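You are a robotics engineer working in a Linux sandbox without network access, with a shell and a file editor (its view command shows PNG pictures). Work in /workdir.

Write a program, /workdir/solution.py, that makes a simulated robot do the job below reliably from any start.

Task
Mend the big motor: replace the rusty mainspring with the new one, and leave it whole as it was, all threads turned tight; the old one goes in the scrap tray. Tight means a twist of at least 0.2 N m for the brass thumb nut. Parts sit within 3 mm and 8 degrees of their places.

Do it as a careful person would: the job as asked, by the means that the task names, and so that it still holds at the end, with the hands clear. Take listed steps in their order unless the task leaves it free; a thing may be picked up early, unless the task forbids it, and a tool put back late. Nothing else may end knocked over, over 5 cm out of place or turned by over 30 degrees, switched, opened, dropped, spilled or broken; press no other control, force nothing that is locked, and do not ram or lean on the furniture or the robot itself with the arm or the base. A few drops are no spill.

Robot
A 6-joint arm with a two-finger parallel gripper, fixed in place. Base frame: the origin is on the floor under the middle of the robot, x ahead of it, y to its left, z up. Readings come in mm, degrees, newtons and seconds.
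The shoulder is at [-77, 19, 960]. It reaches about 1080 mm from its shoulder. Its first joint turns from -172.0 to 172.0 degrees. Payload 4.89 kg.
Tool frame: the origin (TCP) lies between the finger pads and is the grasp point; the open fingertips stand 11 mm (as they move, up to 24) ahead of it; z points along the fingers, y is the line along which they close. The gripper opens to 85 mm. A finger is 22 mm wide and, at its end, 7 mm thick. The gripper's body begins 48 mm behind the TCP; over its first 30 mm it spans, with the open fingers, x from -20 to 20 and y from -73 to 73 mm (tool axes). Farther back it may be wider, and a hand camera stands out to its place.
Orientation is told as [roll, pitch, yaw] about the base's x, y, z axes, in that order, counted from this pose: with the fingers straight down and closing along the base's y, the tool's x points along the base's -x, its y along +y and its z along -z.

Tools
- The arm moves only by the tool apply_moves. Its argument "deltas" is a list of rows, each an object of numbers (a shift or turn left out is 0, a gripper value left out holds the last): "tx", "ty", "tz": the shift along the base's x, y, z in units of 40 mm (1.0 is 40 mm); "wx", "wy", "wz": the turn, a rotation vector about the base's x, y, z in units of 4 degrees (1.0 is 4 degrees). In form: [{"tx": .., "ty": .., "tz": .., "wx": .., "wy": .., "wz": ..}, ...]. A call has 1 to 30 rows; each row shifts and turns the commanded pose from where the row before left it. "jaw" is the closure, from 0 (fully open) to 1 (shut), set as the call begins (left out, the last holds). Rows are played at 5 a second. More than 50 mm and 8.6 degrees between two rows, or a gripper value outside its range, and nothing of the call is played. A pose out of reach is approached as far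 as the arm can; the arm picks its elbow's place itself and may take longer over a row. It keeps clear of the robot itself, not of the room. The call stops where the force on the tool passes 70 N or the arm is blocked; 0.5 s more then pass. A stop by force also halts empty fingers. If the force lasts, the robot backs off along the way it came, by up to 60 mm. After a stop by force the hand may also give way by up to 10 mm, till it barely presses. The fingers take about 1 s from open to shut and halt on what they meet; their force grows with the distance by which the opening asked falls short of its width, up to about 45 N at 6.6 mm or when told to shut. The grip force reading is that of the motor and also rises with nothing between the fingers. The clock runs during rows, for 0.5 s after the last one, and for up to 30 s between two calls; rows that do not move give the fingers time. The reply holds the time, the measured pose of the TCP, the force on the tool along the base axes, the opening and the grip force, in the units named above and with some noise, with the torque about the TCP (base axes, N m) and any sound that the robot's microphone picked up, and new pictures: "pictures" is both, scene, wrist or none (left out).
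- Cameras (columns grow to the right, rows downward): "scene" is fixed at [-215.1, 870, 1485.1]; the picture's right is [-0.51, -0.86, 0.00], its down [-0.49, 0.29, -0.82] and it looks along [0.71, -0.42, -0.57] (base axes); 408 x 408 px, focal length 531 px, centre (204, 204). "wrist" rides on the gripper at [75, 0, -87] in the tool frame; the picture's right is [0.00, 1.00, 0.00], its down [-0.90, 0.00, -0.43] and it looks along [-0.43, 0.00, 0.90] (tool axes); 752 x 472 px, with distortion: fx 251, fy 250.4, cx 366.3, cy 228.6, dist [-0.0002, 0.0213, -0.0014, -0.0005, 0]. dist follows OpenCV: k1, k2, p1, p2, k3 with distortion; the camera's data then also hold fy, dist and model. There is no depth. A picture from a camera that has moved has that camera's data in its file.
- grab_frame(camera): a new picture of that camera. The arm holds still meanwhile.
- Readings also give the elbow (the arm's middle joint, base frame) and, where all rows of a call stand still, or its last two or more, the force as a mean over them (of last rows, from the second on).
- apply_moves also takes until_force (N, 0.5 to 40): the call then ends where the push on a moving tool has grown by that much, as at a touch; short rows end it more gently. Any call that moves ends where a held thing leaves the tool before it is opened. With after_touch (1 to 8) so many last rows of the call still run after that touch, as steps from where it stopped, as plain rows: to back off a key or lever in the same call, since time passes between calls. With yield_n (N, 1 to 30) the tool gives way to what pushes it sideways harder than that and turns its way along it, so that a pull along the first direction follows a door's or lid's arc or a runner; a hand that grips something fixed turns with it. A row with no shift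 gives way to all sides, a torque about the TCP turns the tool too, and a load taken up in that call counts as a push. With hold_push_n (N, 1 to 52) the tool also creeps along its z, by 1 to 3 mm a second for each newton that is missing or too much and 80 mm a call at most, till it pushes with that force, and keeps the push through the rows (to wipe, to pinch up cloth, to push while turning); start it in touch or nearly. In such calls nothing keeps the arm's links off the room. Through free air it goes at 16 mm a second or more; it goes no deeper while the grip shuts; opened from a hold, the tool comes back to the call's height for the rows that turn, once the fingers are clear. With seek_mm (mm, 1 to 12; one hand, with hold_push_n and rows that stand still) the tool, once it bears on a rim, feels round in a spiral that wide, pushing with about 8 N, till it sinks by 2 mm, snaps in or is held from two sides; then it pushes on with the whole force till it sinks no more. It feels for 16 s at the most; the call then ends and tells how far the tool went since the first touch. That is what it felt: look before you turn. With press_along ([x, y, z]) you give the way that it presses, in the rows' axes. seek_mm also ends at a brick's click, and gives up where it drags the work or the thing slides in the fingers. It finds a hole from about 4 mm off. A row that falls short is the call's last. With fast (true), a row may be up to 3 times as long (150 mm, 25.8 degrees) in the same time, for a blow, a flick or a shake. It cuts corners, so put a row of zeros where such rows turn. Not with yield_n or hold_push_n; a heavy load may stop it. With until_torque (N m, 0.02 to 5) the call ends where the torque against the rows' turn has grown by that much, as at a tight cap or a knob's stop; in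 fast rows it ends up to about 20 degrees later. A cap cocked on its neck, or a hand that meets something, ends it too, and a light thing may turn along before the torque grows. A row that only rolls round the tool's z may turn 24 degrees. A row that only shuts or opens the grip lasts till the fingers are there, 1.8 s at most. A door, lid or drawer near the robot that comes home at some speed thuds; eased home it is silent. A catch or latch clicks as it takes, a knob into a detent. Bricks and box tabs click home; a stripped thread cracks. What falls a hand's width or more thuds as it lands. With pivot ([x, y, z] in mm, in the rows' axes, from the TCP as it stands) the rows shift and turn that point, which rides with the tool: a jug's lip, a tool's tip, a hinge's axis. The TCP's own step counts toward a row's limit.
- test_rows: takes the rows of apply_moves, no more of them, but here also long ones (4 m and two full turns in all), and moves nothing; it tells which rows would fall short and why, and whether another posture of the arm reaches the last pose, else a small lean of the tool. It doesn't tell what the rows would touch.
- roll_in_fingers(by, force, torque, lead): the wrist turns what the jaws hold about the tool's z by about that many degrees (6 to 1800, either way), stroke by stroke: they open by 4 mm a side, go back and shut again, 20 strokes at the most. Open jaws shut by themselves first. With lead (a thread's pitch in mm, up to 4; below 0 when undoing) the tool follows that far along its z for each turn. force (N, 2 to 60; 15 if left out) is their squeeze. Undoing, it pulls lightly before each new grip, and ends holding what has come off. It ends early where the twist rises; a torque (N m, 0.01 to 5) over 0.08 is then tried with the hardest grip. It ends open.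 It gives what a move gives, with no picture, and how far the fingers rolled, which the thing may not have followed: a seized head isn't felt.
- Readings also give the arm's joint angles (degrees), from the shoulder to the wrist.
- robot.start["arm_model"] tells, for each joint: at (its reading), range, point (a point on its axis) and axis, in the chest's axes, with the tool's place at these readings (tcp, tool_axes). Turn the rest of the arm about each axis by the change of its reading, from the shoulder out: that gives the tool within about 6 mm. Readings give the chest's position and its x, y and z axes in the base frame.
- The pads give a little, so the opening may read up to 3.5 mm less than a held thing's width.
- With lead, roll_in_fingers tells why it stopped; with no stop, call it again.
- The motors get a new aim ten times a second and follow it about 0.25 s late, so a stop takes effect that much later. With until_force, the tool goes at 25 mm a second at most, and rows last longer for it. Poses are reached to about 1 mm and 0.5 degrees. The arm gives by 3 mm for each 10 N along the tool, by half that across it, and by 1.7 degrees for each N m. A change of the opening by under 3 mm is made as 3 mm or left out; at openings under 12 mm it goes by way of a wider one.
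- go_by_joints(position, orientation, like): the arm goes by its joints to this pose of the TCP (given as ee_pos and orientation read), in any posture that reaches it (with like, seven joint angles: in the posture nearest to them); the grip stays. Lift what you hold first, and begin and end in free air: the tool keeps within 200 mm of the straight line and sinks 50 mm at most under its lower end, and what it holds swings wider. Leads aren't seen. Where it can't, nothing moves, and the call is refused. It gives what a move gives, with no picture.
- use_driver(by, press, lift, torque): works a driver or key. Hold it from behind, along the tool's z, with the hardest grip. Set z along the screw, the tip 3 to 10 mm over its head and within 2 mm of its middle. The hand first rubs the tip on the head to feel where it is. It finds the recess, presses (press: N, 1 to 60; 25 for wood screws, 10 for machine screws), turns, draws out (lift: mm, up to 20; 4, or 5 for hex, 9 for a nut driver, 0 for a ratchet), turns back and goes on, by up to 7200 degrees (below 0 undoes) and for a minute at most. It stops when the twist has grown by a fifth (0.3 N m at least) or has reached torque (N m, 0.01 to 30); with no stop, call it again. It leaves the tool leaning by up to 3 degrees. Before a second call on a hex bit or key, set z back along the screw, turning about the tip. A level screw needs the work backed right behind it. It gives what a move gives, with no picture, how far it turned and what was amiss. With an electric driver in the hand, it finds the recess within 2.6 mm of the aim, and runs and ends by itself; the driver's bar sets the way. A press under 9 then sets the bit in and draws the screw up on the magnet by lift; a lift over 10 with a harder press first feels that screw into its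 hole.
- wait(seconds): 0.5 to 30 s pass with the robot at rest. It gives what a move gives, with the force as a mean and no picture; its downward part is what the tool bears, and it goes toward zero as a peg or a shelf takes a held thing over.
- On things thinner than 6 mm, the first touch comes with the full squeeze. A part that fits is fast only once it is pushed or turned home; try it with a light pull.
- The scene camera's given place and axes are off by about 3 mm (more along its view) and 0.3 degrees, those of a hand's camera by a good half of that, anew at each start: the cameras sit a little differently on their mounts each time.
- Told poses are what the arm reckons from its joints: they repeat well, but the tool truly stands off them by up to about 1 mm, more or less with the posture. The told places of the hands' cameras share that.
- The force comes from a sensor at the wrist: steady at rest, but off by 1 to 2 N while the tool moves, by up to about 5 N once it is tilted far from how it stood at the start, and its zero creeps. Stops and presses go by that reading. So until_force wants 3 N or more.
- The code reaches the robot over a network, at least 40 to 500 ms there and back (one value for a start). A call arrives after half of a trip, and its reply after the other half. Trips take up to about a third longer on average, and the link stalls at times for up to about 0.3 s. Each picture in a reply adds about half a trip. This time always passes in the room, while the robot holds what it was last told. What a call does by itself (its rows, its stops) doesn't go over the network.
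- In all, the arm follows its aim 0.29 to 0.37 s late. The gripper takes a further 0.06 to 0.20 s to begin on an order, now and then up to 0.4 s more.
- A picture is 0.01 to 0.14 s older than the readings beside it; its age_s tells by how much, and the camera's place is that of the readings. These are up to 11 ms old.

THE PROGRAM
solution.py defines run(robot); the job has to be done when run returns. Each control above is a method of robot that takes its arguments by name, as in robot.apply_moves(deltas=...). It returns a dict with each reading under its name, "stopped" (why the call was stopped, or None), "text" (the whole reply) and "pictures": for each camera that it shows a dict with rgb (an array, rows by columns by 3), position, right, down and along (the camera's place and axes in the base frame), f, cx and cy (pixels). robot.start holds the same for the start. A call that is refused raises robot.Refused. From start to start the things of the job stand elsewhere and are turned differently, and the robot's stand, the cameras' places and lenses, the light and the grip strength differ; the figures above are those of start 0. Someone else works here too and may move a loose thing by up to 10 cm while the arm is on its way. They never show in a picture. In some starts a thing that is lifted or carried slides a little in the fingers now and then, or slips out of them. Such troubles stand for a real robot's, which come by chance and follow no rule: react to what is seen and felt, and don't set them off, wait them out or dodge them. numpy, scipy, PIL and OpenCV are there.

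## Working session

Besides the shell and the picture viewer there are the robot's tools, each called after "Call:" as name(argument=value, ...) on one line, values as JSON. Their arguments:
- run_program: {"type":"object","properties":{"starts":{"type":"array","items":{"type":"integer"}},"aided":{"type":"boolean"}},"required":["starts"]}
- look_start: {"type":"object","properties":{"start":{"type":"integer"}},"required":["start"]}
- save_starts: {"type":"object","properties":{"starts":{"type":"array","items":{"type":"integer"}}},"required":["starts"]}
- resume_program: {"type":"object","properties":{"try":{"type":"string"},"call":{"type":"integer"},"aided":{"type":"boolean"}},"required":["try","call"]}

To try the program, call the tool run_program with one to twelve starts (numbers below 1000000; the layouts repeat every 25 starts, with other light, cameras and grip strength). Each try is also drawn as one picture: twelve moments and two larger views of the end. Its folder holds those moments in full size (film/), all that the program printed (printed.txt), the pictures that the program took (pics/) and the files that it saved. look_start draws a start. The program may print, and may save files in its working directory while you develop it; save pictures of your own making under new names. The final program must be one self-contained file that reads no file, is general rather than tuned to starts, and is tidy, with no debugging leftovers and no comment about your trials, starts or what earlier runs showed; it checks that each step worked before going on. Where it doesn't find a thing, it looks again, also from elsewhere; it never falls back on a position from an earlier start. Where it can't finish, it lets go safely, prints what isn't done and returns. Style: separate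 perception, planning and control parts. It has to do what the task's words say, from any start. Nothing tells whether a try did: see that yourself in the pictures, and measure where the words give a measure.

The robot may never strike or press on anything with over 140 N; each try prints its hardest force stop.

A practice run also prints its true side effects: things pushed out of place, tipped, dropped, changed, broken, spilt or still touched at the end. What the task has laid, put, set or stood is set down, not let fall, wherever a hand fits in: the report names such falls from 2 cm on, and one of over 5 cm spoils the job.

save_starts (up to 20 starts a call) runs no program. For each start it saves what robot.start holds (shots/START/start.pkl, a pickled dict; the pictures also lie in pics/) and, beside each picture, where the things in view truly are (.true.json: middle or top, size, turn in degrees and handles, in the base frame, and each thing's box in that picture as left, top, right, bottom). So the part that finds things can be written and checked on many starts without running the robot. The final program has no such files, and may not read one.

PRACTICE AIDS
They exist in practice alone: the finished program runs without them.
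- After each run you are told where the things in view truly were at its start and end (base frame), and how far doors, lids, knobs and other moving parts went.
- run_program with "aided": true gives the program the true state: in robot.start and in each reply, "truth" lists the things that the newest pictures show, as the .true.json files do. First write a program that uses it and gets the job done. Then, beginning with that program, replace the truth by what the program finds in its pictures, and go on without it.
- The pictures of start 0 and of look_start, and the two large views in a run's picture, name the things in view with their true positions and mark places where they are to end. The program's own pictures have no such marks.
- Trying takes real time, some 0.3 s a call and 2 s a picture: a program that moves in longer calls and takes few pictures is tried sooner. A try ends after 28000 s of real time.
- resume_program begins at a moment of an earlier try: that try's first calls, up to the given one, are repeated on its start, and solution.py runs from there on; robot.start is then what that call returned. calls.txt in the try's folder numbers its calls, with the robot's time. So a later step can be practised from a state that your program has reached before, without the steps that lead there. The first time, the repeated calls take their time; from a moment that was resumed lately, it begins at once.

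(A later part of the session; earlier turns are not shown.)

```bash
cd /workdir && cat src/c_plan.py src/d_arm.py
```

```text
# ======================================================================================================
# Planning
# ======================================================================================================

FIRST_AXIS = np.array([60.0, 0.0, 960.0])
SIDE_OFFSET, WRIST_LINK, HAND_LENGTH, ARM_LENGTH = 134.0, 100.0, 242.0, 806.0
WRIST_RANGE = 162.0
CAMERA_AHEAD = 75.0
FINGER_PLAY = 18.0       # how much wider than a part the fingers open for it
TRAVEL_HEIGHT = 122.0    # of the tool over the bench, with empty fingers
CARRY_HEIGHT = 88.0      # of a held part's foot, to clear the motor's posts


@dataclass(frozen=True, eq=False)
class Pose:
    """A pose of the tool. It looks along its yaw, and a lean tips the fingers that way."""
    position: np.ndarray
    yaw: float
    lean: float = 0.0

    @property
    def axes(self):
        return turn("z", self.yaw) @ turn("y", -self.lean) @ np.diag([-1.0, 1.0, -1.0])

    def shifted(self, shift):
        return replace(self, position=self.position + shift)

    def at(self, z):
        return replace(self, position=at_height(self.position, z))


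def fingertips(opening):
    """How far the fingertips stand ahead of the tool's origin at this opening."""
    return 57.15 * np.sqrt(1 - (opening / 114.3 - 0.096) ** 2) - 33.6


def arm_plane(wrist):
    """The first joint's angle for this place of the wrist, and the wrist's distance in the arm's plane."""
    away = wrist - FIRST_AXIS
    distance = np.sqrt(max(flat(away) ** 2 - SIDE_OFFSET ** 2, 1.0))
    return bearing(away) - np.degrees(np.arctan2(SIDE_OFFSET, distance)), distance


def posture(pose):
    """For a pose: where the forearm ends in the arm's plane (distance and height), and the last joint's angle."""
    x, y, z = pose.axes.T
    wrist = pose.position - HAND_LENGTH * z
    first, distance = arm_plane(wrist)
    link = unit(np.cross(z, heading(first + 90)))
    forearm = (distance - WRIST_LINK * link @ heading(first), wrist[2] - WRIST_LINK * link[2])
    return forearm, bearing((-link @ x, link @ y))


def wrist_turn(pose):
    return posture(pose)[1]


def reachable(pose):
    (distance, height), last_joint = posture(pose)
    stretch = np.hypot(distance, height - FIRST_AXIS[2])
    return 300 < stretch < ARM_LENGTH and abs(last_joint) < WRIST_RANGE and height > pose.position[2] + 70


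def outward(point):
    return bearing(point - FIRST_AXIS)


def behind_robot(point, eye):
    """Whether the robot's own column stands in the line of sight to a point."""
    return min(flat(spot - FIRST_AXIS) for spot in np.linspace(eye, point, 50)) < 250


def within_reach(pose):
    """The pose, drawn toward the robot as far as the arm needs."""
    for _ in range(60):
        if reachable(pose):
            break
        pose = pose.shifted(-10 * heading(outward(pose.position)))
    return pose


def overlook(point, height):
    """A pose from which the camera sees the bench around the point, clear of the fingers."""
    yaw = outward(point)
    return within_reach(Pose(point + height * UP + (CAMERA_AHEAD - 0.25 * (height + 87)) * heading(yaw), yaw))


@dataclass(frozen=True, eq=False)
class Hold:
    """A part in the fingers: its foot in the tool's axes, the tool's turn and lean against it, and the opening."""
    part: Part
    foot: np.ndarray
    twist: float
    lean: float
    width: float

    def seen_at(self, place, position, axes):
        """The hold, corrected by a sighting of the part while the tool stood as given."""
        return replace(self, foot=(place.foot - position) @ axes, twist=bearing(axes[:, 1]) - 90 - place.yaw)

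    def pose_for(self, place):
        """The tool's pose that brings the part to that place."""
        pose = Pose(place.foot, place.yaw + self.twist, self.lean)
        return pose.shifted(-pose.axes @ self.foot)

    def place_at(self, position, axes):
        return Place(position + axes @ self.foot, bearing(axes[:, 1]) - 90 - self.twist)


def grasp_pose(part, place, yaw, lean=0.0):
    """The pose that takes the part with the lower corners of the fingertips at their proper height."""
    pose = Pose(place.point(up=part.tips + 11 * np.sin(np.radians(lean))), yaw, lean)
    pads = place.point(up=part.tips + 8)
    if lean:
        ahead = fingertips(part.width) - (pads[2] - pose.position[2]) / np.cos(np.radians(lean))
        return replace(pose, position=pads - ahead * pose.axes[:, 2])
    return pose.shifted(fingertips(part.width) * UP)


def planned_hold(part, place, grasp):
    return Hold(part, (place.foot - grasp.position) @ grasp.axes, grasp.yaw - place.yaw, grasp.lean, part.width)


def working_yaw(motor):
    """The hand's turn for work on the motor: the fingers close across it."""
    ends = (motor.yaw + 180, motor.yaw)
    return next(yaw for yaw in ends if abs(wrist_turn(Pose(motor.foot, yaw))) < 135)


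class Bench:
    """A map of the bare bench around the motor."""

    def __init__(self, middle):
        self.grid = Grid(middle, 300, 2.0)
        self.cell_points = self.grid.points()[..., :2]
        self.bare = np.zeros(self.cell_points.shape[:2], bool)
        self.seen = self.bare.copy()
        self.edges = []

    def update(self, view):
        bare, shown = bare_bench(view, self.grid)
        shown &= np.linalg.norm(self.cell_points - view.origin[:2], axis=-1) < 1.3 * (view.origin - self.grid.middle)[2]
        self.bare = np.where(shown, bare, self.bare)
        self.seen |= shown
        self.edges += bench_edges(self.bare, self.seen, self.grid)

    def edge_distance(self, points):
        """How far points lie inside the bench's nearest edge."""
        distances = [offset - points[..., :2] @ normal for normal, offset in self.edges]
        return np.min(distances + [np.full(points.shape[:-1], 1000.0)], axis=0)

    def mark(self, place, size, bare):
        self.bare[self.grid.covered(place, size)] = bare

    def clearance(self, things):
        """A function that tells the free room around points, given (place, size) of the things known."""
        free = self.bare & (self.edge_distance(self.cell_points) > 0)
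        for place, size in things:
            free &= ~self.grid.covered(place, size)
        room = ndimage.distance_transform_edt(free) * self.grid.cell
        return lambda points: ndimage.map_coordinates(room, self.grid.cells(points).T[::-1], order=1)


def choose_spot(hold, motor, room, edge_distance):
    """A free place on the bench for a held part: near the motor, away from the edge, well within reach."""
    part = hold.part
    along, across = (axis.ravel() for axis in np.meshgrid(np.arange(-340, 341, 10.0), np.arange(-200, 201, 10.0)))
    spots = motor.point(along[:, None], across[:, None])
    spine, half_width = ((-52, -26, 0, 26, 52), part.width / 2) if part is PLATE else ((0,), part.radius)
    gap = np.min([room(spots + offset * heading(motor.yaw)) for offset in spine], axis=0) - half_width
    finger = (part.width + FINGER_PLAY + 8) / 2 * heading(motor.yaw + 90)
    finger_gap = np.minimum(room(spots + finger), room(spots - finger))
    costs = (np.hypot(along - part.along, across) + 12 * np.maximum(30 - gap, 0)
             + 1.2 * np.maximum(110 - edge_distance(spots), 0))
    for margin in (8, 2):
        for yaw in (motor.yaw, motor.yaw + 180):
            free = (gap > margin) & (finger_gap > margin + 2)
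            for offset in range(40, 221, 30) if hold.lean < -30 else ():
                under_hand = spots + offset * heading(yaw + hold.twist)
                free &= room(under_hand) > 14 + 2 * margin if offset <= 100 else ~over_posts(under_hand, motor, 45)
            for foot in spots[free][np.argsort(costs[free])]:
                low = hold.pose_for(Place(foot + 10 * heading(outward(foot)), yaw))
                high = low.shifted(100 * UP)
                if reachable(low) and reachable(high) and reachable(replace(high, lean=0.0)):
                    return Place(foot, yaw)
    raise Trouble(f"there is no free room on the bench for the {part.name}")


def choose_grasp(part, place, motor, room):
    """The grasp with room for the fingers that is nearest to the one wanted on the motor."""
    wanted = working_yaw(motor) + (place.yaw - motor.yaw if part is PLATE else 0.0)
    yaws = wanted + (np.array([0, 180]) if part is PLATE else np.arange(0, 360, 15))
    side = (part.width + FINGER_PLAY) / 2
    best, least = None, np.inf
    for lean in (0, 8, 14, 20, 26, 32, 38):
        for yaw in yaws:
            pose = grasp_pose(part, place, yaw, lean)
            if not (reachable(pose) and reachable(pose.at(motor.foot[2] + TRAVEL_HEIGHT))):
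                continue
            hand = Place(place.foot, yaw)
            fingers = [hand.point(x, sign * (side + y)) for x in (-9, 9) for y in (4, 12) for sign in (-1, 1)]
            bulk = [hand.point(0, sign * (side + 30)) for sign in (-1, 1)]
            bulk += [pose.position - CAMERA_AHEAD * heading(yaw)] if lean else []
            crowding = np.maximum(5 - room(fingers), 0).sum() + sum(over_posts(point, motor) for point in bulk) * 10
            cost = 10 * crowding + (60 + 2 * lean if lean else 0) + abs(wrap(yaw - wanted)) / 6
            if cost < least:
                best, least = pose, cost
    if best is None:
        raise Trouble(f"the {part.name} is out of reach")
    return best


def stray_grasps(part, lie, motor, room):
    """Ways to take a fallen part, as (pose, its width there, hold), the best first.

    Taken across its widest step it can be turned toward upright; any other way it is only moved into the open.
    """
    _, bottom, top = max(part.steps)
    ways = []
    for yaw in np.arange(0, 360, 10.0):
        across = heading(yaw + 90)
        left, right = extent(part, lie, across), extent(part, lie, -across)
        step = ((bottom + top) / 2 - part.height / 2) * lie.axis
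        hand, half = Place(lie.middle + step + ((left - right) / 2 - step @ across) * across, yaw), (left + right) / 2
        fingers = [hand.point(x, sign * (half + y)) for x in (-9, 9) for y in (6, 15) for sign in (-1, 1)]
        bulk = [hand.point(x, sign * (half + y)) for x, y in ((-9, 12), (9, 12), (0, 38)) for sign in (-1, 1)]
        for lean in (0, 12, 25):
            pose = Pose(hand.foot, yaw, lean)
            along = pose.axes[:, 2]
            depth = min(7.0, (hand.foot[2] - underside(part, lie) - 1.5 - 11 * flat(along)) / -along[2])
            pose = pose.shifted((depth - fingertips(2 * half)) * along)
            if depth < -1 or not (reachable(pose) and reachable(pose.at(motor.foot[2] + TRAVEL_HEIGHT))):
                continue
            hold, tilt = righting_hold(part, lie, pose, working_yaw(motor) - motor.yaw)
            behind = [hand.point(-back * lean / 25) for back in (40, 80, 120)]
            crowding = np.maximum(5 - room(fingers), 0).sum() + 40 * over_posts(np.array(bulk + behind), motor, 5).sum()
            cost = 2 * crowding + min(max(tilt - 10, 0) + 200 * abs(lie.axis @ across), 90 + tilt / 3) + 0.4 * lean
            ways.append((cost, pose, 2 * half, hold))
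    if not ways:
        raise Trouble(f"the {part.name} is out of reach")
    return [way[1:] for way in sorted(ways, key=lambda way: way[0])]


def righting_hold(part, lie, grasp, twist):
    """The hold that brings a part grasped so nearest to upright, and the tilt that is left.

    Its foot is the lowest point of part and fingertips, under the part's middle.
    """
    def carried(pose):
        rotation = pose.axes @ grasp.axes.T
        return Lie(pose.position + rotation @ (lie.middle - grasp.position), rotation @ lie.axis)

    pose = min((replace(grasp, lean=lean) for lean in np.arange(-60, 26, 5.0)),
               key=lambda pose: carried(pose).tilt + 0.1 * abs(pose.lean))
    along = pose.axes[:, 2]
    tips = pose.position[2] + fingertips(2 * max(part.steps)[0]) * along[2] - 11 * flat(along)
    foot = at_height(carried(pose).middle, min(tips, underside(part, carried(pose))))
    narrowest = min(part.width, part.height)
    return Hold(part, (foot - pose.position) @ pose.axes, twist, pose.lean, narrowest), carried(pose).tilt


def over_posts(points, motor, margin=14.0):
    local = (points - motor.foot)[..., :2] @ turn("z", motor.yaw)[:2, :2]
    return (np.abs(local) < np.divide(PLATE_SIZE, 2) + margin).all(-1)


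def choose_scrap_spot(hold, tray):
    """How to hold the spring and where to stand it in the tray, with room for the fingers to open."""
    for lean in (0, 6, 12, 18):
        tipped = replace(hold, lean=hold.lean + lean)
        middle = tray.point(up=TRAY_FLOOR + hold.part.radius * np.sin(np.radians(lean)))
        for inset in (0, 8):
            for skew in (0, 20, -20, 40, -40):
                spots = [Place(middle - inset * heading(outward(middle)), tray.yaw + side + skew - hold.twist)
                         for side in (90, -90)]
                for spot in sorted(spots, key=lambda spot: abs(wrist_turn(tipped.pose_for(spot)))):
                    if reachable(tipped.pose_for(spot)) and reachable(tipped.pose_for(spot).shifted(85 * UP)):
                        return tipped, spot
    raise Trouble("the scrap tray is out of reach")


def search_pattern(part):
    """Small shifts (along, across, turn) to try where a part does not go onto its post at once."""
    rings = [(radius * np.cos(angle), radius * np.sin(angle), 0.0) for radius, count in ((0.7, 6), (1.4, 8))
             for angle in np.arange(count) * 2 * np.pi / count]
    turns = [(0.0, 0.0, 0.5), (0.0, 0.0, -0.5)] if part is PLATE else []
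    return [(0.0, 0.0, 0.0)] * 2 + turns + rings


# ======================================================================================================
# Control
# ======================================================================================================

def row(shift=(0, 0, 0), rotation=(0, 0, 0)):
    values = np.r_[np.divide(shift, 40.0), np.divide(rotation, 4.0)]
    return dict(zip(("tx", "ty", "tz", "wx", "wy", "wz"), map(float, values)))


class Arm:
    """The robot's controls in terms of poses, with its last readings."""

    def __init__(self, robot):
        self.robot = robot
        self.reply = robot.start
        self.mount = np.zeros(6)
        self.hold = None
        picture = robot.start["pictures"]["wrist"]
        self.camera_offset = (picture["position"] - self.position) @ View(picture).told_axes

    @property
    def position(self):
        return np.array(self.reply["ee_pos"], float)

    @property
    def axes(self):
        return turn("xyz", self.reply["orientation"]) @ np.diag([-1.0, 1.0, -1.0])

    @property
    def pose(self):
        axes = self.axes
        return Pose(self.position, bearing(axes[:, 1]) - 90, float(np.degrees(np.arcsin(-axes[2, 0]))))

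    @property
    def opening(self):
        return self.reply["gripper_width"]

    @property
    def force(self):
        return np.array(self.reply.get("mean force", self.reply["force"]), float)

    @property
    def held_place(self):
        return self.hold.place_at(self.position, self.axes)

    def play(self, rows, **options):
        for first in range(0, len(rows), 30):
            self.reply = self.robot.apply_moves(deltas=rows[first:first + 30], **options)
            if self.reply["stopped"]:
                break
        stopped = self.reply["stopped"]
        if self.hold and (self.opening < self.hold.width - 5 or "left the tool" in (stopped or "")):
            dropped = Dropped(self.hold.part, self.held_place)
            self.release(dropped.part.width + FINGER_PLAY)
            raise dropped
        return stopped

    def rows_to(self, goal, speed):
        """Rows that ease from the present pose to the goal, turning the wrist the way that it is free."""
        start, axes = self.pose, self.axes
        joints = self.reply["joint angles"]
        sweep = joints[6] - wrist_turn(goal) + wrap(arm_plane(goal.position)[0] - joints[0])
        swing = sweep + wrap(goal.yaw - start.yaw - sweep)
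        way, tip = goal.position - start.position, goal.lean - start.lean
        count = int(max(np.linalg.norm(way) / speed, (np.hypot(swing, tip) + 2) / 7.5) + 1)
        pace = np.minimum(1.0, np.minimum(np.arange(1, count + 3), np.arange(count + 2, 0, -1)) / 2.0)
        pace = pace / pace.sum() if count > 1 else np.ones(1)
        rows = []
        for share, done in zip(pace, np.cumsum(pace)):
            then = Pose(goal.position, start.yaw + done * swing, start.lean + done * tip).axes
            rows.append(row(share * way, Rotation.from_matrix(then @ axes.T).as_rotvec(degrees=True)))
            axes = then
        return rows

    def move(self, goal, speed=35.0, opening=None):
        """Go through free air, at so many mm a row."""
        options = {} if opening is None else {"jaw": float(np.clip(1 - opening / 85.0, 0, 1))}
        for _ in range(3):
            stopped = self.play(self.rows_to(goal, speed) + [row()], **options)
            if np.linalg.norm(goal.position - self.position) < 3:
                return
            if stopped:
                break
        raise Trouble("the arm did not get where it was sent")

    def travel(self, goal, height, opening=None):
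        """Go up to at least this height, over to the goal, and down or up to it; the hand turns upright."""
        speed = 25.0 if self.hold else 35.0
        if self.position[2] < height - 2:
            self.move(within_reach(self.pose.at(height)), speed)
        over = goal.at(max(height, goal.position[2]))
        if max(abs(self.pose.lean), abs(goal.lean)) > 4 and abs(wrap(goal.yaw - self.pose.yaw)) > 10:
            for pose in (self.pose, over):
                self.move(within_reach(replace(pose, lean=0.0)), speed, opening)
        if goal.position[2] < height - 2:
            self.move(within_reach(over), speed, opening)
        self.move(goal, speed, opening)

    def swing_to(self, goal):
        """Go to a pose high over the bench, round the robot's column if it lies far to one side."""
        first, last = outward(self.position), outward(goal.position)
        height = max(self.position[2], goal.position[2])
        for yaw in np.linspace(first, last, int(abs(last - first) / 50) + 2)[1:-1]:
            self.move(Pose(at_height(FIRST_AXIS + 650 * heading(yaw), height), yaw))
        self.move(goal)

    def settle(self, goal, tolerance=0.35):
        """Go closely to a pose. Each move lands a little off anew, so a miss is corrected only in part."""
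        for _ in range(4):
            miss = goal.position - self.position
            twist = Rotation.from_matrix(goal.axes @ self.axes.T).as_rotvec(degrees=True)
            worst = max(flat(miss), abs(miss[2]) / 2, np.linalg.norm(twist))
            if worst < tolerance:
                return
            if worst > 1.2:
                self.move(goal)
            else:
                self.play([row(0.6 * miss, 0.6 * twist), row()])

    def feel(self, shift, force, step=2.0):
        """Move until a touch of this force; tells whether there was one."""
        count = int(np.clip(np.linalg.norm(shift) / step + 1, 1, 30))
        return bool(self.play([row(np.divide(shift, count))] * count, until_force=force))

    def grip(self, opening):
        self.play([row()] * 3, jaw=float(np.clip(1 - opening / 85.0, 0, 1)))

    def release(self, opening):
        self.hold = None
        self.grip(opening)

    def unload(self, zero):
        """Rise until the tool no longer presses."""
        for _ in range(4):
            self.play([row()] * 2)
            push = self.force[2] - zero
            if push < 2:
                return
            self.play([row(0.3 * push / 4 * UP)] * 4)

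    def twist(self, by=0.0):
        """Turn about the vertical; gives the moment against a clockwise turn."""
        self.play([row(rotation=(0, 0, by / 2))] * 2)
        return self.reply["moment"][2]

    def roll(self, by, **options):
        self.reply = self.robot.roll_in_fingers(by=by, **options)
        return self.reply["stopped"] or ""

    def look(self):
        """A picture from the hand, placed by the tool's own reading so that the two agree."""
        self.play([row()], pictures="wrist")
        picture = self.reply["pictures"]["wrist"]
        position = self.position + View(picture).told_axes @ self.camera_offset
        return View({**picture, "position": position}, self.mount)

    def look_from_scene(self):
        return View(self.robot.grab_frame(camera="scene")["pictures"]["scene"])
```

```bash
cd /workdir && cat src/e_job.py
```

```text
# ======================================================================================================
# The job
# ======================================================================================================

BENCH_GUESS = 760.0      # a usual bench height, only to aim the first look
TOUCH, SNAP_PUSH = 4.0, 34.0
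THREAD_PITCH = 1.0
TIGHT_AIM, TIGHT_ENOUGH = 0.34, 0.26
ROLLING_RANGE = 260.0    # how far from where it fell a part is looked for
ATTEMPTS = 8


@dataclass(frozen=True, eq=False)
class Record:
    """A view to compare later ones with: its pose, and where the parts were at the time."""
    pose: Pose
    view: View
    places: dict


class Job:
    def __init__(self, robot):
        self.arm = Arm(robot)
        self.motor = self.bench = self.tray = None
        self.base_error = None      # how the base's outline is seen to lie against the motor's true place
        self.places = {}            # where the parts that are off the motor were last known to be
        self.fallen = set()         # parts that were dropped and have not been seen standing since
        self.records = []           # the latest view of the motor, then wide views of the bench
        self.failed_grasps = 0

    @property
    def level(self):
        return self.motor.foot[2]

    def seat(self, part, rise=0.0):
        return Place(self.motor.point(part.along, 0, part.seat + rise), self.motor.yaw)

    def whereabouts(self):
        return {part: self.places.get(part, self.seat(part)) for part in (*STACK, OLD_SPRING, NEW_SPRING)}

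    def go_to(self, pose, opening=None):
        """Go to a pose by a way that clears the motor, with whatever is held."""
        hold, height = self.arm.hold, self.level + TRAVEL_HEIGHT
        if hold:
            height = hold.pose_for(Place(self.motor.point(up=CARRY_HEIGHT + abs(hold.lean) / 2))).position[2]
        self.arm.travel(pose, height, opening)

    def look_from(self, pose):
        self.go_to(pose, None if self.arm.hold else 85)
        return self.arm.look()

    # ---- Getting to know the place -------------------------------------------------------------------

    def first_views(self):
        """The scene camera's picture, then views from the hand all around the robot."""
        arm, start = self.arm, outward(self.arm.position)
        yield arm.look_from_scene()
        for yaw in sorted(np.arange(-135, 136, 45.0), key=lambda yaw: abs(yaw - start)):
            arm.swing_to(Pose(at_height(FIRST_AXIS + 700 * heading(yaw), BENCH_GUESS + 360), yaw))
            yield arm.look()

    def find_motor(self):
        arm = self.arm
        grid = Grid(at_height(FIRST_AXIS, BENCH_GUESS + PLATE_TOP), 420, 2.5)
        for wide_view in self.first_views():
            for patch in patches(wide_view, "green", grid, PLATE_SIZE):
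                guess = Place(at_height(patch.foot, BENCH_GUESS), patch.yaw)
                if 450 < flat(guess.foot - FIRST_AXIS) < 930 and not behind_robot(guess.foot, wide_view.origin):
                    arm.swing_to(overlook(guess.foot, 280))
                    arm.move(overlook(guess.foot, 170), opening=85)
                    view = arm.look()
                    motor = sight_motor(view, guess)
                    if motor:
                        return view, motor
                    arm.move(overlook(guess.foot, 280))
        raise Trouble("the motor was not found")

    def calibrate(self, first_view, motor):
        """Fix the camera's mount and the motor's place by views from all sides and one touch."""
        arm, views = self.arm, [first_view]
        front = arm_plane(motor.foot)[0]
        for along, yaw in ((0, front - 90), (-50, front), (50, front), (0, front + 90), (0, front + 150)):
            arm.move(within_reach(Pose(motor.point(along, 0, TRAVEL_HEIGHT - 5) + 12 * heading(yaw), yaw)))
            views.append(arm.look())
        arm.mount, self.motor = fit_mount(views, motor)
        rise = self.feel_top(PLATE, margin=12.0)
        if rise is None or abs(rise) > 8:
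            raise Trouble("the top plate was not felt where it was seen")
        arm.mount[:3] += rise * UP @ first_view.told_axes
        self.motor = Place(self.motor.point(up=rise), self.motor.yaw)
        base = self.look_at_base()
        self.base_error = (base.foot - self.motor.foot, base.yaw - self.motor.yaw)
        self.bench = Bench(self.motor.foot)

    def look_at_base(self):
        yaw = working_yaw(self.motor)
        for height in (140, 175, 240):
            pose = within_reach(Pose(self.motor.point(up=height) + 40 * heading(yaw), yaw))
            view = self.look_from(pose)
            base = sight_base(view, self.motor)
            if base:
                if not self.fallen:
                    self.records[:1] = [Record(pose, view, self.whereabouts())]
                return base
        raise Trouble("the motor's base was not seen")

    def track_motor(self):
        """The motor stands loose on the bench, so its place is taken anew before each part."""
        for _ in range(3):
            base, before = self.look_at_base(), self.motor
            self.motor = Place(base.foot - self.base_error[0], base.yaw - self.base_error[1])
            if flat(self.motor.foot - before.foot) < 8:
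                return

    def lookouts(self):
        """Points from above which the whole bench within reach is seen."""
        return [self.motor.point(along) + out * heading(outward(self.motor.foot))
                for out in (0, -120, 140) for along in (0, 220, -220)]

    def survey(self, pose):
        view = self.look_from(pose)
        self.bench.update(view)
        self.tray = sight_tray(view, self.motor.foot, 0.2) or self.tray
        return view

    def room(self, without=None):
        """The free room on the bench, as if the given part were not there."""
        things = [(self.motor, np.add(MOTOR_SIZE, 12))] + ([(self.tray, TRAY_SIZE)] if self.tray else [])
        things += [(place, footprint(part)) for part, place in self.places.items() if part is not without]
        return self.bench.clearance(things)

    def look_at(self, part, guess):
        """Look at a part from above; gives its place, or None if it does not stand there."""
        pose = Pose(at_height(guess.foot, self.level + TRAVEL_HEIGHT), working_yaw(self.motor))
        view = self.look_from(pose if reachable(pose) else within_reach(replace(pose, yaw=outward(guess.foot))))
        place = sight_part(view, part, guess, 14.0)
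        return plate_way_round(view, place) if place and part is PLATE else place

    def upright_guesses(self, part, points):
        """Where the part may stand, as seen from above these points."""
        taken = [place.foot for other, place in self.places.items() if other is not part]
        for point in (at_height(point, self.level) for point in points):
            found = likely_places(self.survey(overlook(point, 170)), part, Grid(point, 280, 0.8))
            for guess in [guess for guess in found if all(flat(guess.foot - foot) > 12 for foot in taken)][:3]:
                taken.append(guess.foot)
                yield guess

    def guesses(self, part):
        """Where a part may stand: where it was left, near there, where it has fallen, or anywhere."""
        last = self.places.get(part)
        if last and part not in self.fallen:
            yield last
            yield from self.upright_guesses(part, [last.foot])
        if last and part is not PLATE:
            yield from self.round_up(part)
        yield from self.upright_guesses(part, ([last.foot] if last else []) + self.lookouts())

    def find(self, part):
        for guess in self.guesses(part):
            place = self.look_at(part, guess)
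            if place:
                self.places[part] = place
                self.fallen.discard(part)
                return place
        raise Trouble(f"the {part.name} was not found")

    def find_tray(self):
        points = ([self.tray.foot] if self.tray else []) + self.lookouts()
        for point in points:
            tray = sight_tray(self.look_from(overlook(point, 200)), at_height(point, self.level))
            tray = tray and sight_tray(self.look_from(overlook(tray.foot, 150)), tray.foot, 0.15)
            if tray:
                self.tray = tray
                return tray
        raise Trouble("the scrap tray was not found")

    def feel_top(self, part, margin=5.0):
        """Touch a part on the motor, beside its post; gives how high it is over its seat, if it is there."""
        arm, opening = self.arm, 9.0
        top = self.seat(part).point(33.0 if part is PLATE else 0.0, 0, part.height + fingertips(opening))
        above = Pose(at_height(top, self.level + TRAVEL_HEIGHT), working_yaw(self.motor))
        self.go_to(above, opening)
        arm.grip(opening)
        touched = arm.feel(top + margin * UP - arm.position, TOUCH, 4.0) or arm.feel(-2 * margin * UP, TOUCH, 1.0)
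        rise = arm.position[2] - top[2]
        arm.move(above)
        return rise if touched else None

    # ---- Taking and leaving parts --------------------------------------------------------------------

    def reach_down(self, part, pose):
        """Bring the open fingers straight down to a pose at a part."""
        arm = self.arm
        if arm.feel(pose.position - arm.position, 2 * TOUCH, 5.0):
            raise Trouble(f"the fingers met something on the way to the {part.name}")
        arm.settle(pose, 0.45)

    def close_on(self, hold, widest=0.0):
        arm, part = self.arm, hold.part
        arm.grip(0)
        if not hold.width - 3 < arm.opening < max(hold.width, widest) + 3:
            arm.grip(max(part.width, arm.opening) + FINGER_PLAY)
            raise Trouble(f"the fingers did not close on the {part.name}")
        arm.hold = hold

    def measure_hold(self):
        """See where the held part sits; gives how far that is from where it was thought to be, if it shows."""
        arm = self.arm
        view, thought = arm.look(), arm.held_place
        seen = sight_part(view, arm.hold.part, thought, 5.0, between_fingers=True)
        if seen is None:
            return 0.0
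        arm.hold = arm.hold.seen_at(seen, arm.position, arm.axes)
        return flat(seen.foot - thought.foot)

    def pick_up(self, part):
        """Take a part from the bench, watching it on the way down in case someone moves it."""
        arm = self.arm
        place = self.find(part)
        self.bench.mark(place, np.add(footprint(part), 18), bare=True)
        grasp = choose_grasp(part, place, self.motor, self.room(without=part))
        if part is not PLATE:
            place = Place(place.foot, self.motor.yaw + grasp.yaw - working_yaw(self.motor))
        self.go_to(grasp.at(self.level + TRAVEL_HEIGHT), part.width + FINGER_PLAY)
        for height in (part.height - part.tips + 8, 0.0):
            self.reach_down(part, grasp.shifted(height * UP))
            seen = sight_part(arm.look(), part, place, 6.0, between_fingers=True)
            if seen is None or flat(seen.foot - place.foot) > 4:
                raise Trouble(f"the {part.name} is no longer where it was")
            grasp, place = grasp_pose(part, seen, grasp.yaw + seen.yaw - place.yaw, grasp.lean), seen
        self.close_on(planned_hold(part, place, grasp))
        askew = self.measure_hold() > 2.2
        del self.places[part]
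        arm.move(arm.pose.shifted(12 * UP), 6.0)
        if askew:
            raise Trouble(f"the {part.name} sits askew in the fingers")

    def lower_onto(self, place):
        """Carry the held part over a place and lower it; gives how high over it the part came to rest."""
        arm = self.arm
        self.go_to(arm.hold.pose_for(place).shifted(45 * UP))
        touched = arm.feel(-37 * UP, TOUCH, 4.0) or arm.feel(-18 * UP, TOUCH, 1.0)
        return arm.held_place.foot[2] - place.foot[2] if touched else -np.inf

    def let_go(self, play=FINGER_PLAY):
        arm = self.arm
        arm.release(arm.opening + play)
        arm.move(arm.pose.shifted(25 * UP), 8.0)

    def park(self):
        """Stand the held part on a free spot of the bench."""
        arm, part = self.arm, self.arm.hold.part
        for leeway in (6.0, 6.0, 12.0, 20.0):
            spot = choose_spot(arm.hold, self.motor, self.room(), self.bench.edge_distance)
            if -6 < self.lower_onto(spot) < leeway:
                self.places[part] = Place(at_height(arm.held_place.foot, self.level), spot.yaw)
                return self.let_go()
            self.bench.mark(spot, 15.0, bare=False)
        raise Trouble(f"the {part.name} could not be set down")

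    # ---- Troubles ------------------------------------------------------------------------------------

    def persist(self, step, part):
        for attempts_left in reversed(range(ATTEMPTS)):
            try:
                return step(part)
            except Trouble as trouble:
                if not attempts_left:
                    raise
                print(f"{trouble}; trying again")
                self.recover(trouble)

    def recover(self, trouble=None):
        """After a trouble: put down what is still held, note what has fallen, and come away."""
        arm = self.arm
        try:
            if arm.hold:
                self.park()
        except Dropped as dropped:
            print(dropped)
            trouble = dropped
        if isinstance(trouble, Dropped) and flat(trouble.place.foot - self.seat(trouble.part).foot) > 6:
            self.mark_fallen(trouble.part, trouble.place)
        if self.motor and arm.position[2] < self.level + TRAVEL_HEIGHT:
            arm.move(within_reach(arm.pose.at(self.level + TRAVEL_HEIGHT)), 15.0)

    def mark_fallen(self, part, place):
        self.places[part] = Place(at_height(place.foot, self.level), place.yaw)
        self.fallen.add(part)

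    def sight_lines(self, part):
        """Lines of sight to things that have turned up since the views on record, as points along them."""
        now, last = self.whereabouts(), self.places[part].foot
        for record in self.records:
            moved = [other for other in now if flat(now[other].foot - record.places[other].foot) > 3]
            known = [(other, record.places[other]) for other in (part, *moved)]
            known += [(other, now[other]) for other in moved if other is not part]
            view = self.look_from(record.pose)
            points = new_things(record.view, view, Grid(self.motor.point(up=12), 360, 1.2), known)
            points = [point for point in points if flat(point - last) < ROLLING_RANGE]
            for point in sorted(points, key=lambda point: flat(point - last))[:3]:
                yield np.array([view.behind(point, self.level + height) for height in np.arange(4, 85, 1.5)])

    def find_stray(self, part):
        """How a part lies that is not where it was left, from close views of each new thing."""
        for line in self.sight_lines(part):
            above = at_height(line[len(line) // 4], self.level + TRAVEL_HEIGHT)
            yaws = outward(above) + np.linspace(120, -120, 6) + wrap(13 * self.failed_grasps, 40)
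            poses = [within_reach(Pose(above - back * heading(yaw), yaw)) for yaw, back in zip(yaws, (0, 70) * 3)]
            lie = LieFinder([self.look_from(pose) for pose in poses], part, self.level).find_near(line)
            if lie:
                return lie
        return None

    def round_up(self, part):
        """Find a stray part and have it stand upright on the bench; yields its place if that works out."""
        for _ in range(4):
            lie = self.find_stray(part)
            if lie is None:
                return
            self.mark_fallen(part, Place(lie.middle))
            if lie.tilt < 15 and abs(lie.middle[2] - part.height / 2 - self.level) < 2.5:
                yield self.places[part]
                return
            self.stand_up(part, lie)

    def stand_up(self, part, lie):
        """Take a part as it lies, and set it down on a free spot as nearly upright as the hand can."""
        arm = self.arm
        ways = stray_grasps(part, lie, self.motor, self.room(without=part))
        grasp, width, hold = ways[self.failed_grasps ** 2 % len(ways)]
        self.failed_grasps += 1
        self.go_to(grasp.at(self.level + TRAVEL_HEIGHT), width + 14)
        self.reach_down(part, grasp)
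        self.close_on(hold, width)
        self.failed_grasps = 0
        del self.places[part]
        if arm.feel((self.level + CARRY_HEIGHT - underside(part, lie)) * UP, 12.0, 3.0):
            arm.release(width + 14)
            self.mark_fallen(part, Place(lie.middle))
            raise Trouble(f"the {part.name} is caught")
        self.park()

    # ---- Stripping the motor -------------------------------------------------------------------------

    def unscrew(self, nut, grasp):
        arm = self.arm
        for _ in range(8):
            if "come off" in arm.roll(-1080, lead=-THREAD_PITCH, force=30, torque=0.6):
                return
            arm.move(grasp.at(min(arm.position[2], grasp.position[2] + nut.drive)))
        raise Trouble(f"the {nut.name} does not come off")

    def lift_off(self, part):
        """Take a part off the motor, straight up along its post; tells whether it was on there."""
        arm = self.arm
        self.track_motor()
        rise = self.feel_top(part)
        if rise is None or rise < -2.5:
            felt_at = self.motor
            self.track_motor()
            if flat(self.motor.foot - felt_at.foot) > 3:
                raise Trouble("the motor has been moved")
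            self.mark_fallen(part, self.seat(part))
            return False
        place = self.seat(part, max(rise - 0.5, 0.0))
        grasp = grasp_pose(part, place, working_yaw(self.motor))
        self.go_to(grasp.at(self.level + TRAVEL_HEIGHT), part.width + FINGER_PLAY)
        self.reach_down(part, grasp)
        if part in NUTS:
            self.unscrew(part, grasp)
            arm.hold = planned_hold(part, place, grasp)
        else:
            self.close_on(planned_hold(part, place, grasp))
        if arm.feel((self.level + CARRY_HEIGHT - arm.held_place.foot[2]) * UP, 30.0 if part is KNOB else 12.0, 3.0):
            arm.release(part.width + FINGER_PLAY)
            raise Trouble(f"the {part.name} sticks")
        return True

    def take_off(self, part):
        if part not in self.places and self.lift_off(part):
            self.park()
        self.find(part)

    def scrap(self, part):
        arm = self.arm
        self.find_tray()
        if part in self.places or not self.lift_off(part):
            self.pick_up(part)
        arm.hold, spot = choose_scrap_spot(arm.hold, self.tray)
        if not -2.5 < self.lower_onto(spot) < 10:
            raise Trouble("the scrap tray's floor was not felt")
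        self.places[part] = Place(at_height(arm.held_place.foot, self.level + TRAY_FLOOR), spot.yaw)
        self.let_go(play=9.0)
        if flat(self.find(part).foot - self.find_tray().foot) > 32:
            raise Trouble(f"the {part.name} is not in the scrap tray")

    # ---- Building it up again ------------------------------------------------------------------------

    def thread_onto_post(self, part):
        """Lower the held part onto its post until it comes to rest.

        Where it lands on the post's tip the hand feels about; where it binds the hand gives way.
        """
        arm, seat, zero = self.arm, self.seat(part), self.arm.force
        stops = [self.level + entry + 3 for entry in part.entries]
        shifts = search_pattern(part)
        for _ in range(len(shifts)):
            along, across, twist = shifts.pop(0)
            for start, end in zip(stops, stops[1:] + [seat.foot[2] - 6]):
                arm.settle(arm.hold.pose_for(Place(at_height(seat.point(along, across), start), seat.yaw + twist)))
                if arm.feel((end - arm.held_place.foot[2]) * UP, TOUCH + 1, 2.0):
                    break
            rise = arm.held_place.foot[2] - seat.foot[2]
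            if rise < part.drive - 4.5:
                break
            if rise < part.drive + 1.5:
                return
            stops = [seat.foot[2] + rise + 2.5]
            arm.move(arm.pose.shifted(2.5 * UP))
            push = arm.force - zero
            if flat(push) > 2:
                seat = Place(at_height(arm.held_place.foot + 0.2 * push, seat.foot[2]), seat.yaw + twist)
                shifts.insert(0, (0.0, 0.0, 0.0))
        raise Trouble(f"the {part.name} does not go onto its post")

    def screw_down(self, nut):
        arm = self.arm
        arm.hold = None
        grasp = grasp_pose(nut, self.seat(nut), working_yaw(self.motor))
        for _ in range(6):
            met_seat = "twist" in arm.roll(1080, lead=THREAD_PITCH, force=30, torque=0.3)
            arm.move(grasp if met_seat else grasp.at(max(arm.position[2], grasp.position[2])))
            if met_seat and self.tighten(nut, grasp):
                return
        raise Trouble(f"the {nut.name} does not get tight")

    def tighten(self, nut, grasp):
        """Turn the nut on in small steps with the hardest grip; tells whether the wrist felt it tight."""
        arm = self.arm
        arm.settle(grasp)
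        zero = np.mean([arm.twist() for _ in range(3)])
        arm.grip(0)
        twists = [0.0]
        while len(twists) < 30 and np.sum(np.array(twists) > TIGHT_AIM) < 2:
            twists.append(arm.twist(-2.0) - zero)
        arm.twist(0.6)
        arm.grip(nut.width + FINGER_PLAY)
        return np.sort(twists)[-2] > TIGHT_ENOUGH

    def press_home(self):
        arm = self.arm
        arm.play([row()] * 2)
        zero = arm.force[2]
        arm.feel(-16 * UP, SNAP_PUSH, 1.0)
        arm.unload(zero)

    def put_on(self, part):
        arm = self.arm
        if part not in self.places:
            self.take_off(part)
        self.track_motor()
        self.pick_up(part)
        if arm.hold.lean or not reachable(arm.hold.pose_for(self.seat(part))):
            self.park()
            self.pick_up(part)
        self.go_to(arm.hold.pose_for(self.seat(part, CARRY_HEIGHT - part.seat)))
        if self.measure_hold() > 1.0:
            raise Trouble(f"the {part.name} has slid in the fingers")
        self.thread_onto_post(part)
        if part in NUTS:
            self.screw_down(part)
        else:
            if part is KNOB:
                self.press_home()
            self.let_go()
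        rise = self.feel_top(part)
        if rise is None or abs(rise) > 1.5:
            raise Trouble(f"the {part.name} is not down in its place")

    # ---- The whole of it -----------------------------------------------------------------------------

    def prepare(self, spare):
        self.calibrate(*self.find_motor())
        poses = [overlook(point, 260) for point in self.lookouts()[2::-1]]
        views = [self.survey(pose) for pose in poses]
        self.find(spare)
        self.records[1:] = [Record(pose, view, self.whereabouts()) for pose, view in zip(poses, views)][::-1]

    def steps(self):
        return ([("find the motor and the new mainspring", self.prepare, NEW_SPRING)]
                + [(f"take off the {part.name}", self.take_off, part) for part in STACK]
                + [("put the rusty mainspring in the scrap tray", self.scrap, OLD_SPRING)]
                + [(f"put on the {part.name}", self.put_on, part) for part in (NEW_SPRING, *STACK[::-1])])

    def withdraw(self):
        self.recover()
        if self.motor:
            self.go_to(overlook(self.motor.foot, 260), opening=85)


def run(robot):
    job = Job(robot)
    steps = job.steps()
    try:
        while steps:
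            job.persist(*steps[0][1:])
            steps.pop(0)
        print("The motor is mended.")
    except (Trouble, robot.Refused) as trouble:
        print(f"Stopped: {trouble}. Not done: " + "; ".join(name for name, _, _ in steps) + ".")
    try:
        job.withdraw()
    except (Trouble, robot.Refused) as trouble:
        print(f"The hand could not be drawn clear: {trouble}.")
```

```bash
cd /workdir && cat dev/rec.py dev/trace.py dev/chaos.py sum.sh tools.py t7.py ed.py
```

```text
import pickle, time
class Rec:
    def __init__(s, robot):
        s.r = robot; s.start = robot.start; s.Refused = robot.Refused; s.log = [('start', {}, robot.start)]; s.truth = {}
    def __getattr__(s, name):
        def call(**kw):
            r = getattr(s.r, name)(**kw); s.log.append((name, kw, r)); return r
        return call
    def save(s, **extra):
        pickle.dump(dict(log=s.log, **extra), open('out.pkl', 'wb'))

import sys, traceback
_LOG = []; _REC = [None]
def _f(x):
    if isinstance(x, Place): return '(%.1f %.1f %.1f y%.2f)' % (*x.foot, wrap(x.yaw))
    if isinstance(x, Pose): return '[%.1f %.1f %.1f y%.1f l%.0f]' % (*x.position, wrap(x.yaw), x.lean)
    if isinstance(x, Part): return x.name
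    if isinstance(x, Lie): return '<%.1f %.1f %.1f tilt %.0f to %.0f>' % (*x.middle, x.tilt, bearing(x.axis))
    if isinstance(x, (float, np.floating)): return '%.2f' % x
    if isinstance(x, np.ndarray): return str(x.round(1).tolist())
    if isinstance(x, (tuple, list)): return '(' + ' '.join(map(_f, x)) + ')'
    if isinstance(x, (Job, Arm, View, Hold)) or callable(x): return ''
    return str(x)
def _say(*a):
    r = _REC[0]; _LOG.append('%4d %5.0fs ' % (len(r.log) - 1, r.log[-1][2].get('t', 0)) + ' '.join(map(str, a)))
def _wrap(owner, name, enter=False, after=None):
    fn = owner[name] if isinstance(owner, dict) else getattr(owner, name)
    def w(*a, **k):
        if enter: _say('>', name, _f(a))
        r = fn(*a, **k)
        if after: after(r, *a, **k)
        elif not enter: _say(' ', name, _f(a), '->', _f(r))
        return r
    if isinstance(owner, dict): owner[name] = w
    else: setattr(owner, name, w)
_SIGHTS = []
_wrap(Bench, 'update', after=lambda r, b, v: _say('  survey'))
_TRUE = {'winding knob': 'black winding knob', 'first thumb nut': 'brass thumb nut', 'second thumb nut': 'brass thumb nut', 'top plate': 'green top plate', 'train wheel': 'brass train wheel'}
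def _truth(part, foot):
    t = [x for x in _REC[0].log[-1][2].get('truth', []) if x['name'] == _TRUE.get(part.name, part.name) and 'centre' in x]
    if not t: return ''
    x = min(t, key=lambda x: flat(np.array(x['centre']) - foot))
    return 'TRUE d=%s tilt %s yaw %s' % (_f(np.array(x['centre']) - foot - UP * part.height / 2), x['tilt'], x['yaw'])
def _sight(r, view, part, guess, search, **k):
    p, s = match(view, part.edges, r or guess, 1.5 if r else search, cell=0.25 if r or part is not PLATE else .6)
    _SIGHTS.append((len(_REC[0].log) - 1, part.name, guess.foot, guess.yaw, search, r and r.foot, s))
    _say('   sight', part.name, 'score %.2f' % s, 'moved ' + _f(r.foot - guess.foot) + ' yaw %.2f' % wrap(r.yaw - guess.yaw) if r else 'NONE', _truth(part, (r or guess).foot))
_LIES = []; _FITS = []
_wrap(LieFinder, 'refine', after=lambda r, f, *a: _FITS.append((f.score(r), r)))
def _lie(r, finder, line):
    views, part = finder.views, finder.part
    fits = sorted(_FITS, key=lambda f: -f[0]); _FITS.clear()
    n = len(_REC[0].log) - 1
    _LIES.append((n, part.name, line, [v.rgb for v in views] and [i for i in range(n + 1) if any(_REC[0].log[i][2].get('pictures', {}).get('wrist', {}).get('rgb') is v.rgb for v in views)]))
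    _say('   lie', part.name, _f(r), 'fits', ' '.join('%.2f/%.0f' % (s, l.tilt) for s, l in fits[:4]), _truth(part, fits[0][1].middle - UP * part.height / 2))
_wrap(LieFinder, 'find_near', after=_lie)
_wrap(globals(), 'new_things', after=lambda r, *a: _say('   new things', _f(r)))
_wrap(globals(), 'stray_grasps', after=lambda r, *a: _say('   stray grasp', _f(r[0][0]), 'width', _f(r[0][1]), 'hold lean', r[0][2].lean, _f(r[0][2].foot)))
for n in ('take_off', 'scrap', 'put_on', 'park', 'recover', 'find', 'screw_down', 'stand_up', 'find_stray'):
    if hasattr(Job, n): _wrap(Job, n, True)
for n in ('feel_top', 'measure_hold', 'lower_onto'): _wrap(Job, n)
for n in ('sight_motor', 'fit_mount', 'sight_tray', 'choose_spot', 'choose_grasp', 'choose_scrap_spot'): _wrap(globals(), n)
_wrap(globals(), 'sight_part', after=_sight)
_wrap(Job, 'track_motor', after=lambda r, j: _say('  motor', _f(j.motor)))
_wrap(Arm, 'feel', after=lambda r, a, *x, **k: (r or a.hold) and _say('    feel', _f(x), r, _f(a.position), 'foot ' + _f(a.held_place) if a.hold else '', 'w', a.opening))
_wrap(Arm, 'roll', after=lambda r, a, *x, **k: _say('    roll', a.reply.get('fingers rolled'), r, _f(a.position), a.reply['orientation'], a.opening))
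_TW = []
_wrap(Arm, 'twist', after=lambda r, a, *x: _TW.append(r))
_wrap(Job, 'tighten', after=lambda r, j, *n: (_say('    twists', _TW[:]), _TW.clear()))
_play = Arm.play
def _play2(self, *a, **k):
    try: return _play(self, *a, **k)
    finally:
        for l in self.reply['text'].split('\n'):
            if l.startswith(('heard', 'out of reach')) or (l.startswith('stopped') and 'as was asked' not in l): _say('    !', l[:130])
Arm.play = _play2
_run = run
_print = print
def print(*a): _say('PRINT', *a); _print(*a)
_JOBS = []
_wrap(Job, '__init__', after=lambda r, j, *a: _JOBS.append(j))
def run(robot):
    rec = _REC[0] = Rec(robot)
    try: _run(rec)
    except Exception: print(traceback.format_exc())
    open('trace.txt', 'w').write('\n'.join(_LOG) + '\n')
    j = _JOBS[-1]
    rec.save(sights=_SIGHTS, lies=_LIES, mount=j.arm.mount, foot=j.motor and j.motor.foot, yaw=j.motor and j.motor.yaw)

# practice only: let parts fall in mid-carry, to exercise the recovery
CHAOS_P, CHAOS_MAX, CHAOS_PLATE = 0.8, 2, False
_RNG = [None]; _DROPS = {}; _LAST = [None]
_move = Arm.move
def _chaos_move(self, goal, speed=35.0, opening=None):
    if _RNG[0] is None:
        _RNG[0] = np.random.default_rng(int(self.robot.start['pictures']['wrist']['rgb'].sum()) % 100000)
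    rng, hold = _RNG[0], self.hold
    job = _JOBS[-1]
    key = hold and (hold.part.name, _STEP[0])
    if hold and not hold.lean and key not in _DROPS and flat(goal.position - self.position) > 40 and (CHAOS_PLATE or hold.part is not PLATE):
        _DROPS[key] = True
        if rng.random() < CHAOS_P:
            f = rng.uniform(0.1, 0.9); start = self.pose
            lean = rng.choice([0, 0, 0, -15, -30, 15])
            mid = Pose(start.position + f * (goal.position - start.position) + (8 if lean else 0) * UP, start.yaw + f * wrap(goal.yaw - start.yaw), float(lean))
            if reachable(mid):
                _move(self, mid, speed)
                self.hold = None
                way = unit(goal.position - start.position) * 25
                self.play([row(way)] * 2 + [row()], jaw=float(np.clip(1 - (self.opening + 10) / 85, 0, 1)))
                _say('CHAOS drop', hold.part.name, 'f %.2f lean %d' % (f, lean), _f(self.position))
                dropped = Dropped(hold.part, hold.place_at(self.position, self.axes))
                self.release(hold.part.width + FINGER_PLAY)
                raise dropped
    return _move(self, goal, speed, opening)
Arm.move = _chaos_move
_STEP = [0]
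_persist = Job.persist
def _chaos_persist(self, step, part):
    _STEP[0] += 1
    return _persist(self, step, part)
Job.persist = _chaos_persist
#!/bin/bash
# one-line summaries of tries: ./sum.sh 017
for d in /workdir/runs/$1_start*; do echo "== $(basename $d): $(grep -c 'feel .*5.00 2.00) True' $d/trace.txt) touches; holds $(grep measure_hold $d/trace.txt | awk '{print $NF}' | awk 'NR%2==0' | tr '\n' ' '); tops $(awk '/> put_on/{on=1} on&&/feel_top/{printf "%s ", $NF}' $d/trace.txt); tw $(grep twists $d/trace.txt | sed 's/.*\[//; s/\]//' | awk -F', ' '{printf "%s/%s ", $(NF-2), $(NF-1)}')"; grep "PRINT\|! \(stopped\|out\|heard: [^sp]\)" $d/trace.txt | grep -v "is mended" | cut -c1-150; done
import pickle, glob, sys, numpy as np, cv2
src=''.join(open(f).read() for f in sorted(glob.glob('/workdir/src/[a-e]_*.py')))
exec(src)
def load(run):
    d=pickle.load(open(f'/workdir/runs/{run}/out.pkl','rb')); return d
def view(d,i):
    r0=d['log'][0][2]; p0=r0['pictures']['wrist']; r=d['log'][i][2]; p=r['pictures']['wrist']
    off=(p0['position']-np.array(r0['ee_pos']))@View(p0).told_axes
    return View({**p,'position':np.array(r['ee_pos'])+View(p).told_axes@off}, d['mount'])
def montage(ims, cols, out='pics/a.png', labels=None):
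    h=max(i.shape[0] for i in ims); w=max(i.shape[1] for i in ims)
    rows=(len(ims)+cols-1)//cols; M=np.zeros((rows*h,cols*w,3),np.uint8)
    for k,i in enumerate(ims):
        i=np.clip(i,0,255).astype(np.uint8).copy()
        if i.ndim==2: i=cv2.cvtColor(i,cv2.COLOR_GRAY2RGB)
        if labels: cv2.putText(i,str(labels[k]),(3,13),0,0.45,(255,255,255),1)
        M[k//cols*h:k//cols*h+i.shape[0],k%cols*w:k%cols*w+i.shape[1]]=i
    cv2.imwrite('/workdir/'+out,M[...,::-1])
def aligned(v, place, z, half=(110,70), cell=0.35):
    a=np.arange(-half[0],half[0],cell); b=np.arange(-half[1],half[1],cell)
    P=place.foot+z*UP+a[None,:,None]*heading(place.yaw)+b[::-1,None,None]*heading(place.yaw+90)
    px=v.project(P).astype(np.float32)
    return cv2.remap(v.rgb,px[...,0],px[...,1],cv2.INTER_CUBIC)
def calls(run, word):
    return [int(l.split()[0]) for l in open(f'/workdir/runs/{run}/trace.txt') if word in l and l[:4].strip().isdigit()]
from tools import *
run=sys.argv[1]; d=load(run); a,b=int(sys.argv[2]),int(sys.argv[3])
want=sys.argv[4].split(',') if len(sys.argv)>4 else []
for i in range(a,b+1):
    n,kw,r=d['log'][i]
    tr=['%s %s t%s y%s'%(x['name'][:9],np.round(x['centre'],1).tolist(),x.get('tilt'),x.get('yaw')) for x in r.get('truth',[]) if any(w in x['name'] for w in want) and 'centre' in x] if r.get('pictures') else []
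    print(i,n[:5],{k:(v if k!='deltas' else len(v)) for k,v in kw.items()},r.get('t'),r.get('ee_pos'),r.get('orientation'),'w',r.get('gripper_width'),r.get('force'),(r.get('stopped') or '')[:40],*tr)
def edit(path, pairs):
    s=open(path).read()
    for old,new in pairs:
        assert s.count(old)==1,(path,old[:60],s.count(old))
        s=s.replace(old,new)
    open(path,'w').write(s)
def swap(path, start, end, new):
    s=open(path).read(); assert s.count(start)==1,(start,s.count(start))
    a=s.index(start); b=s.index(end,a+1) if end else len(s)
    open(path,'w').write(s[:a]+new+s[b:])
```

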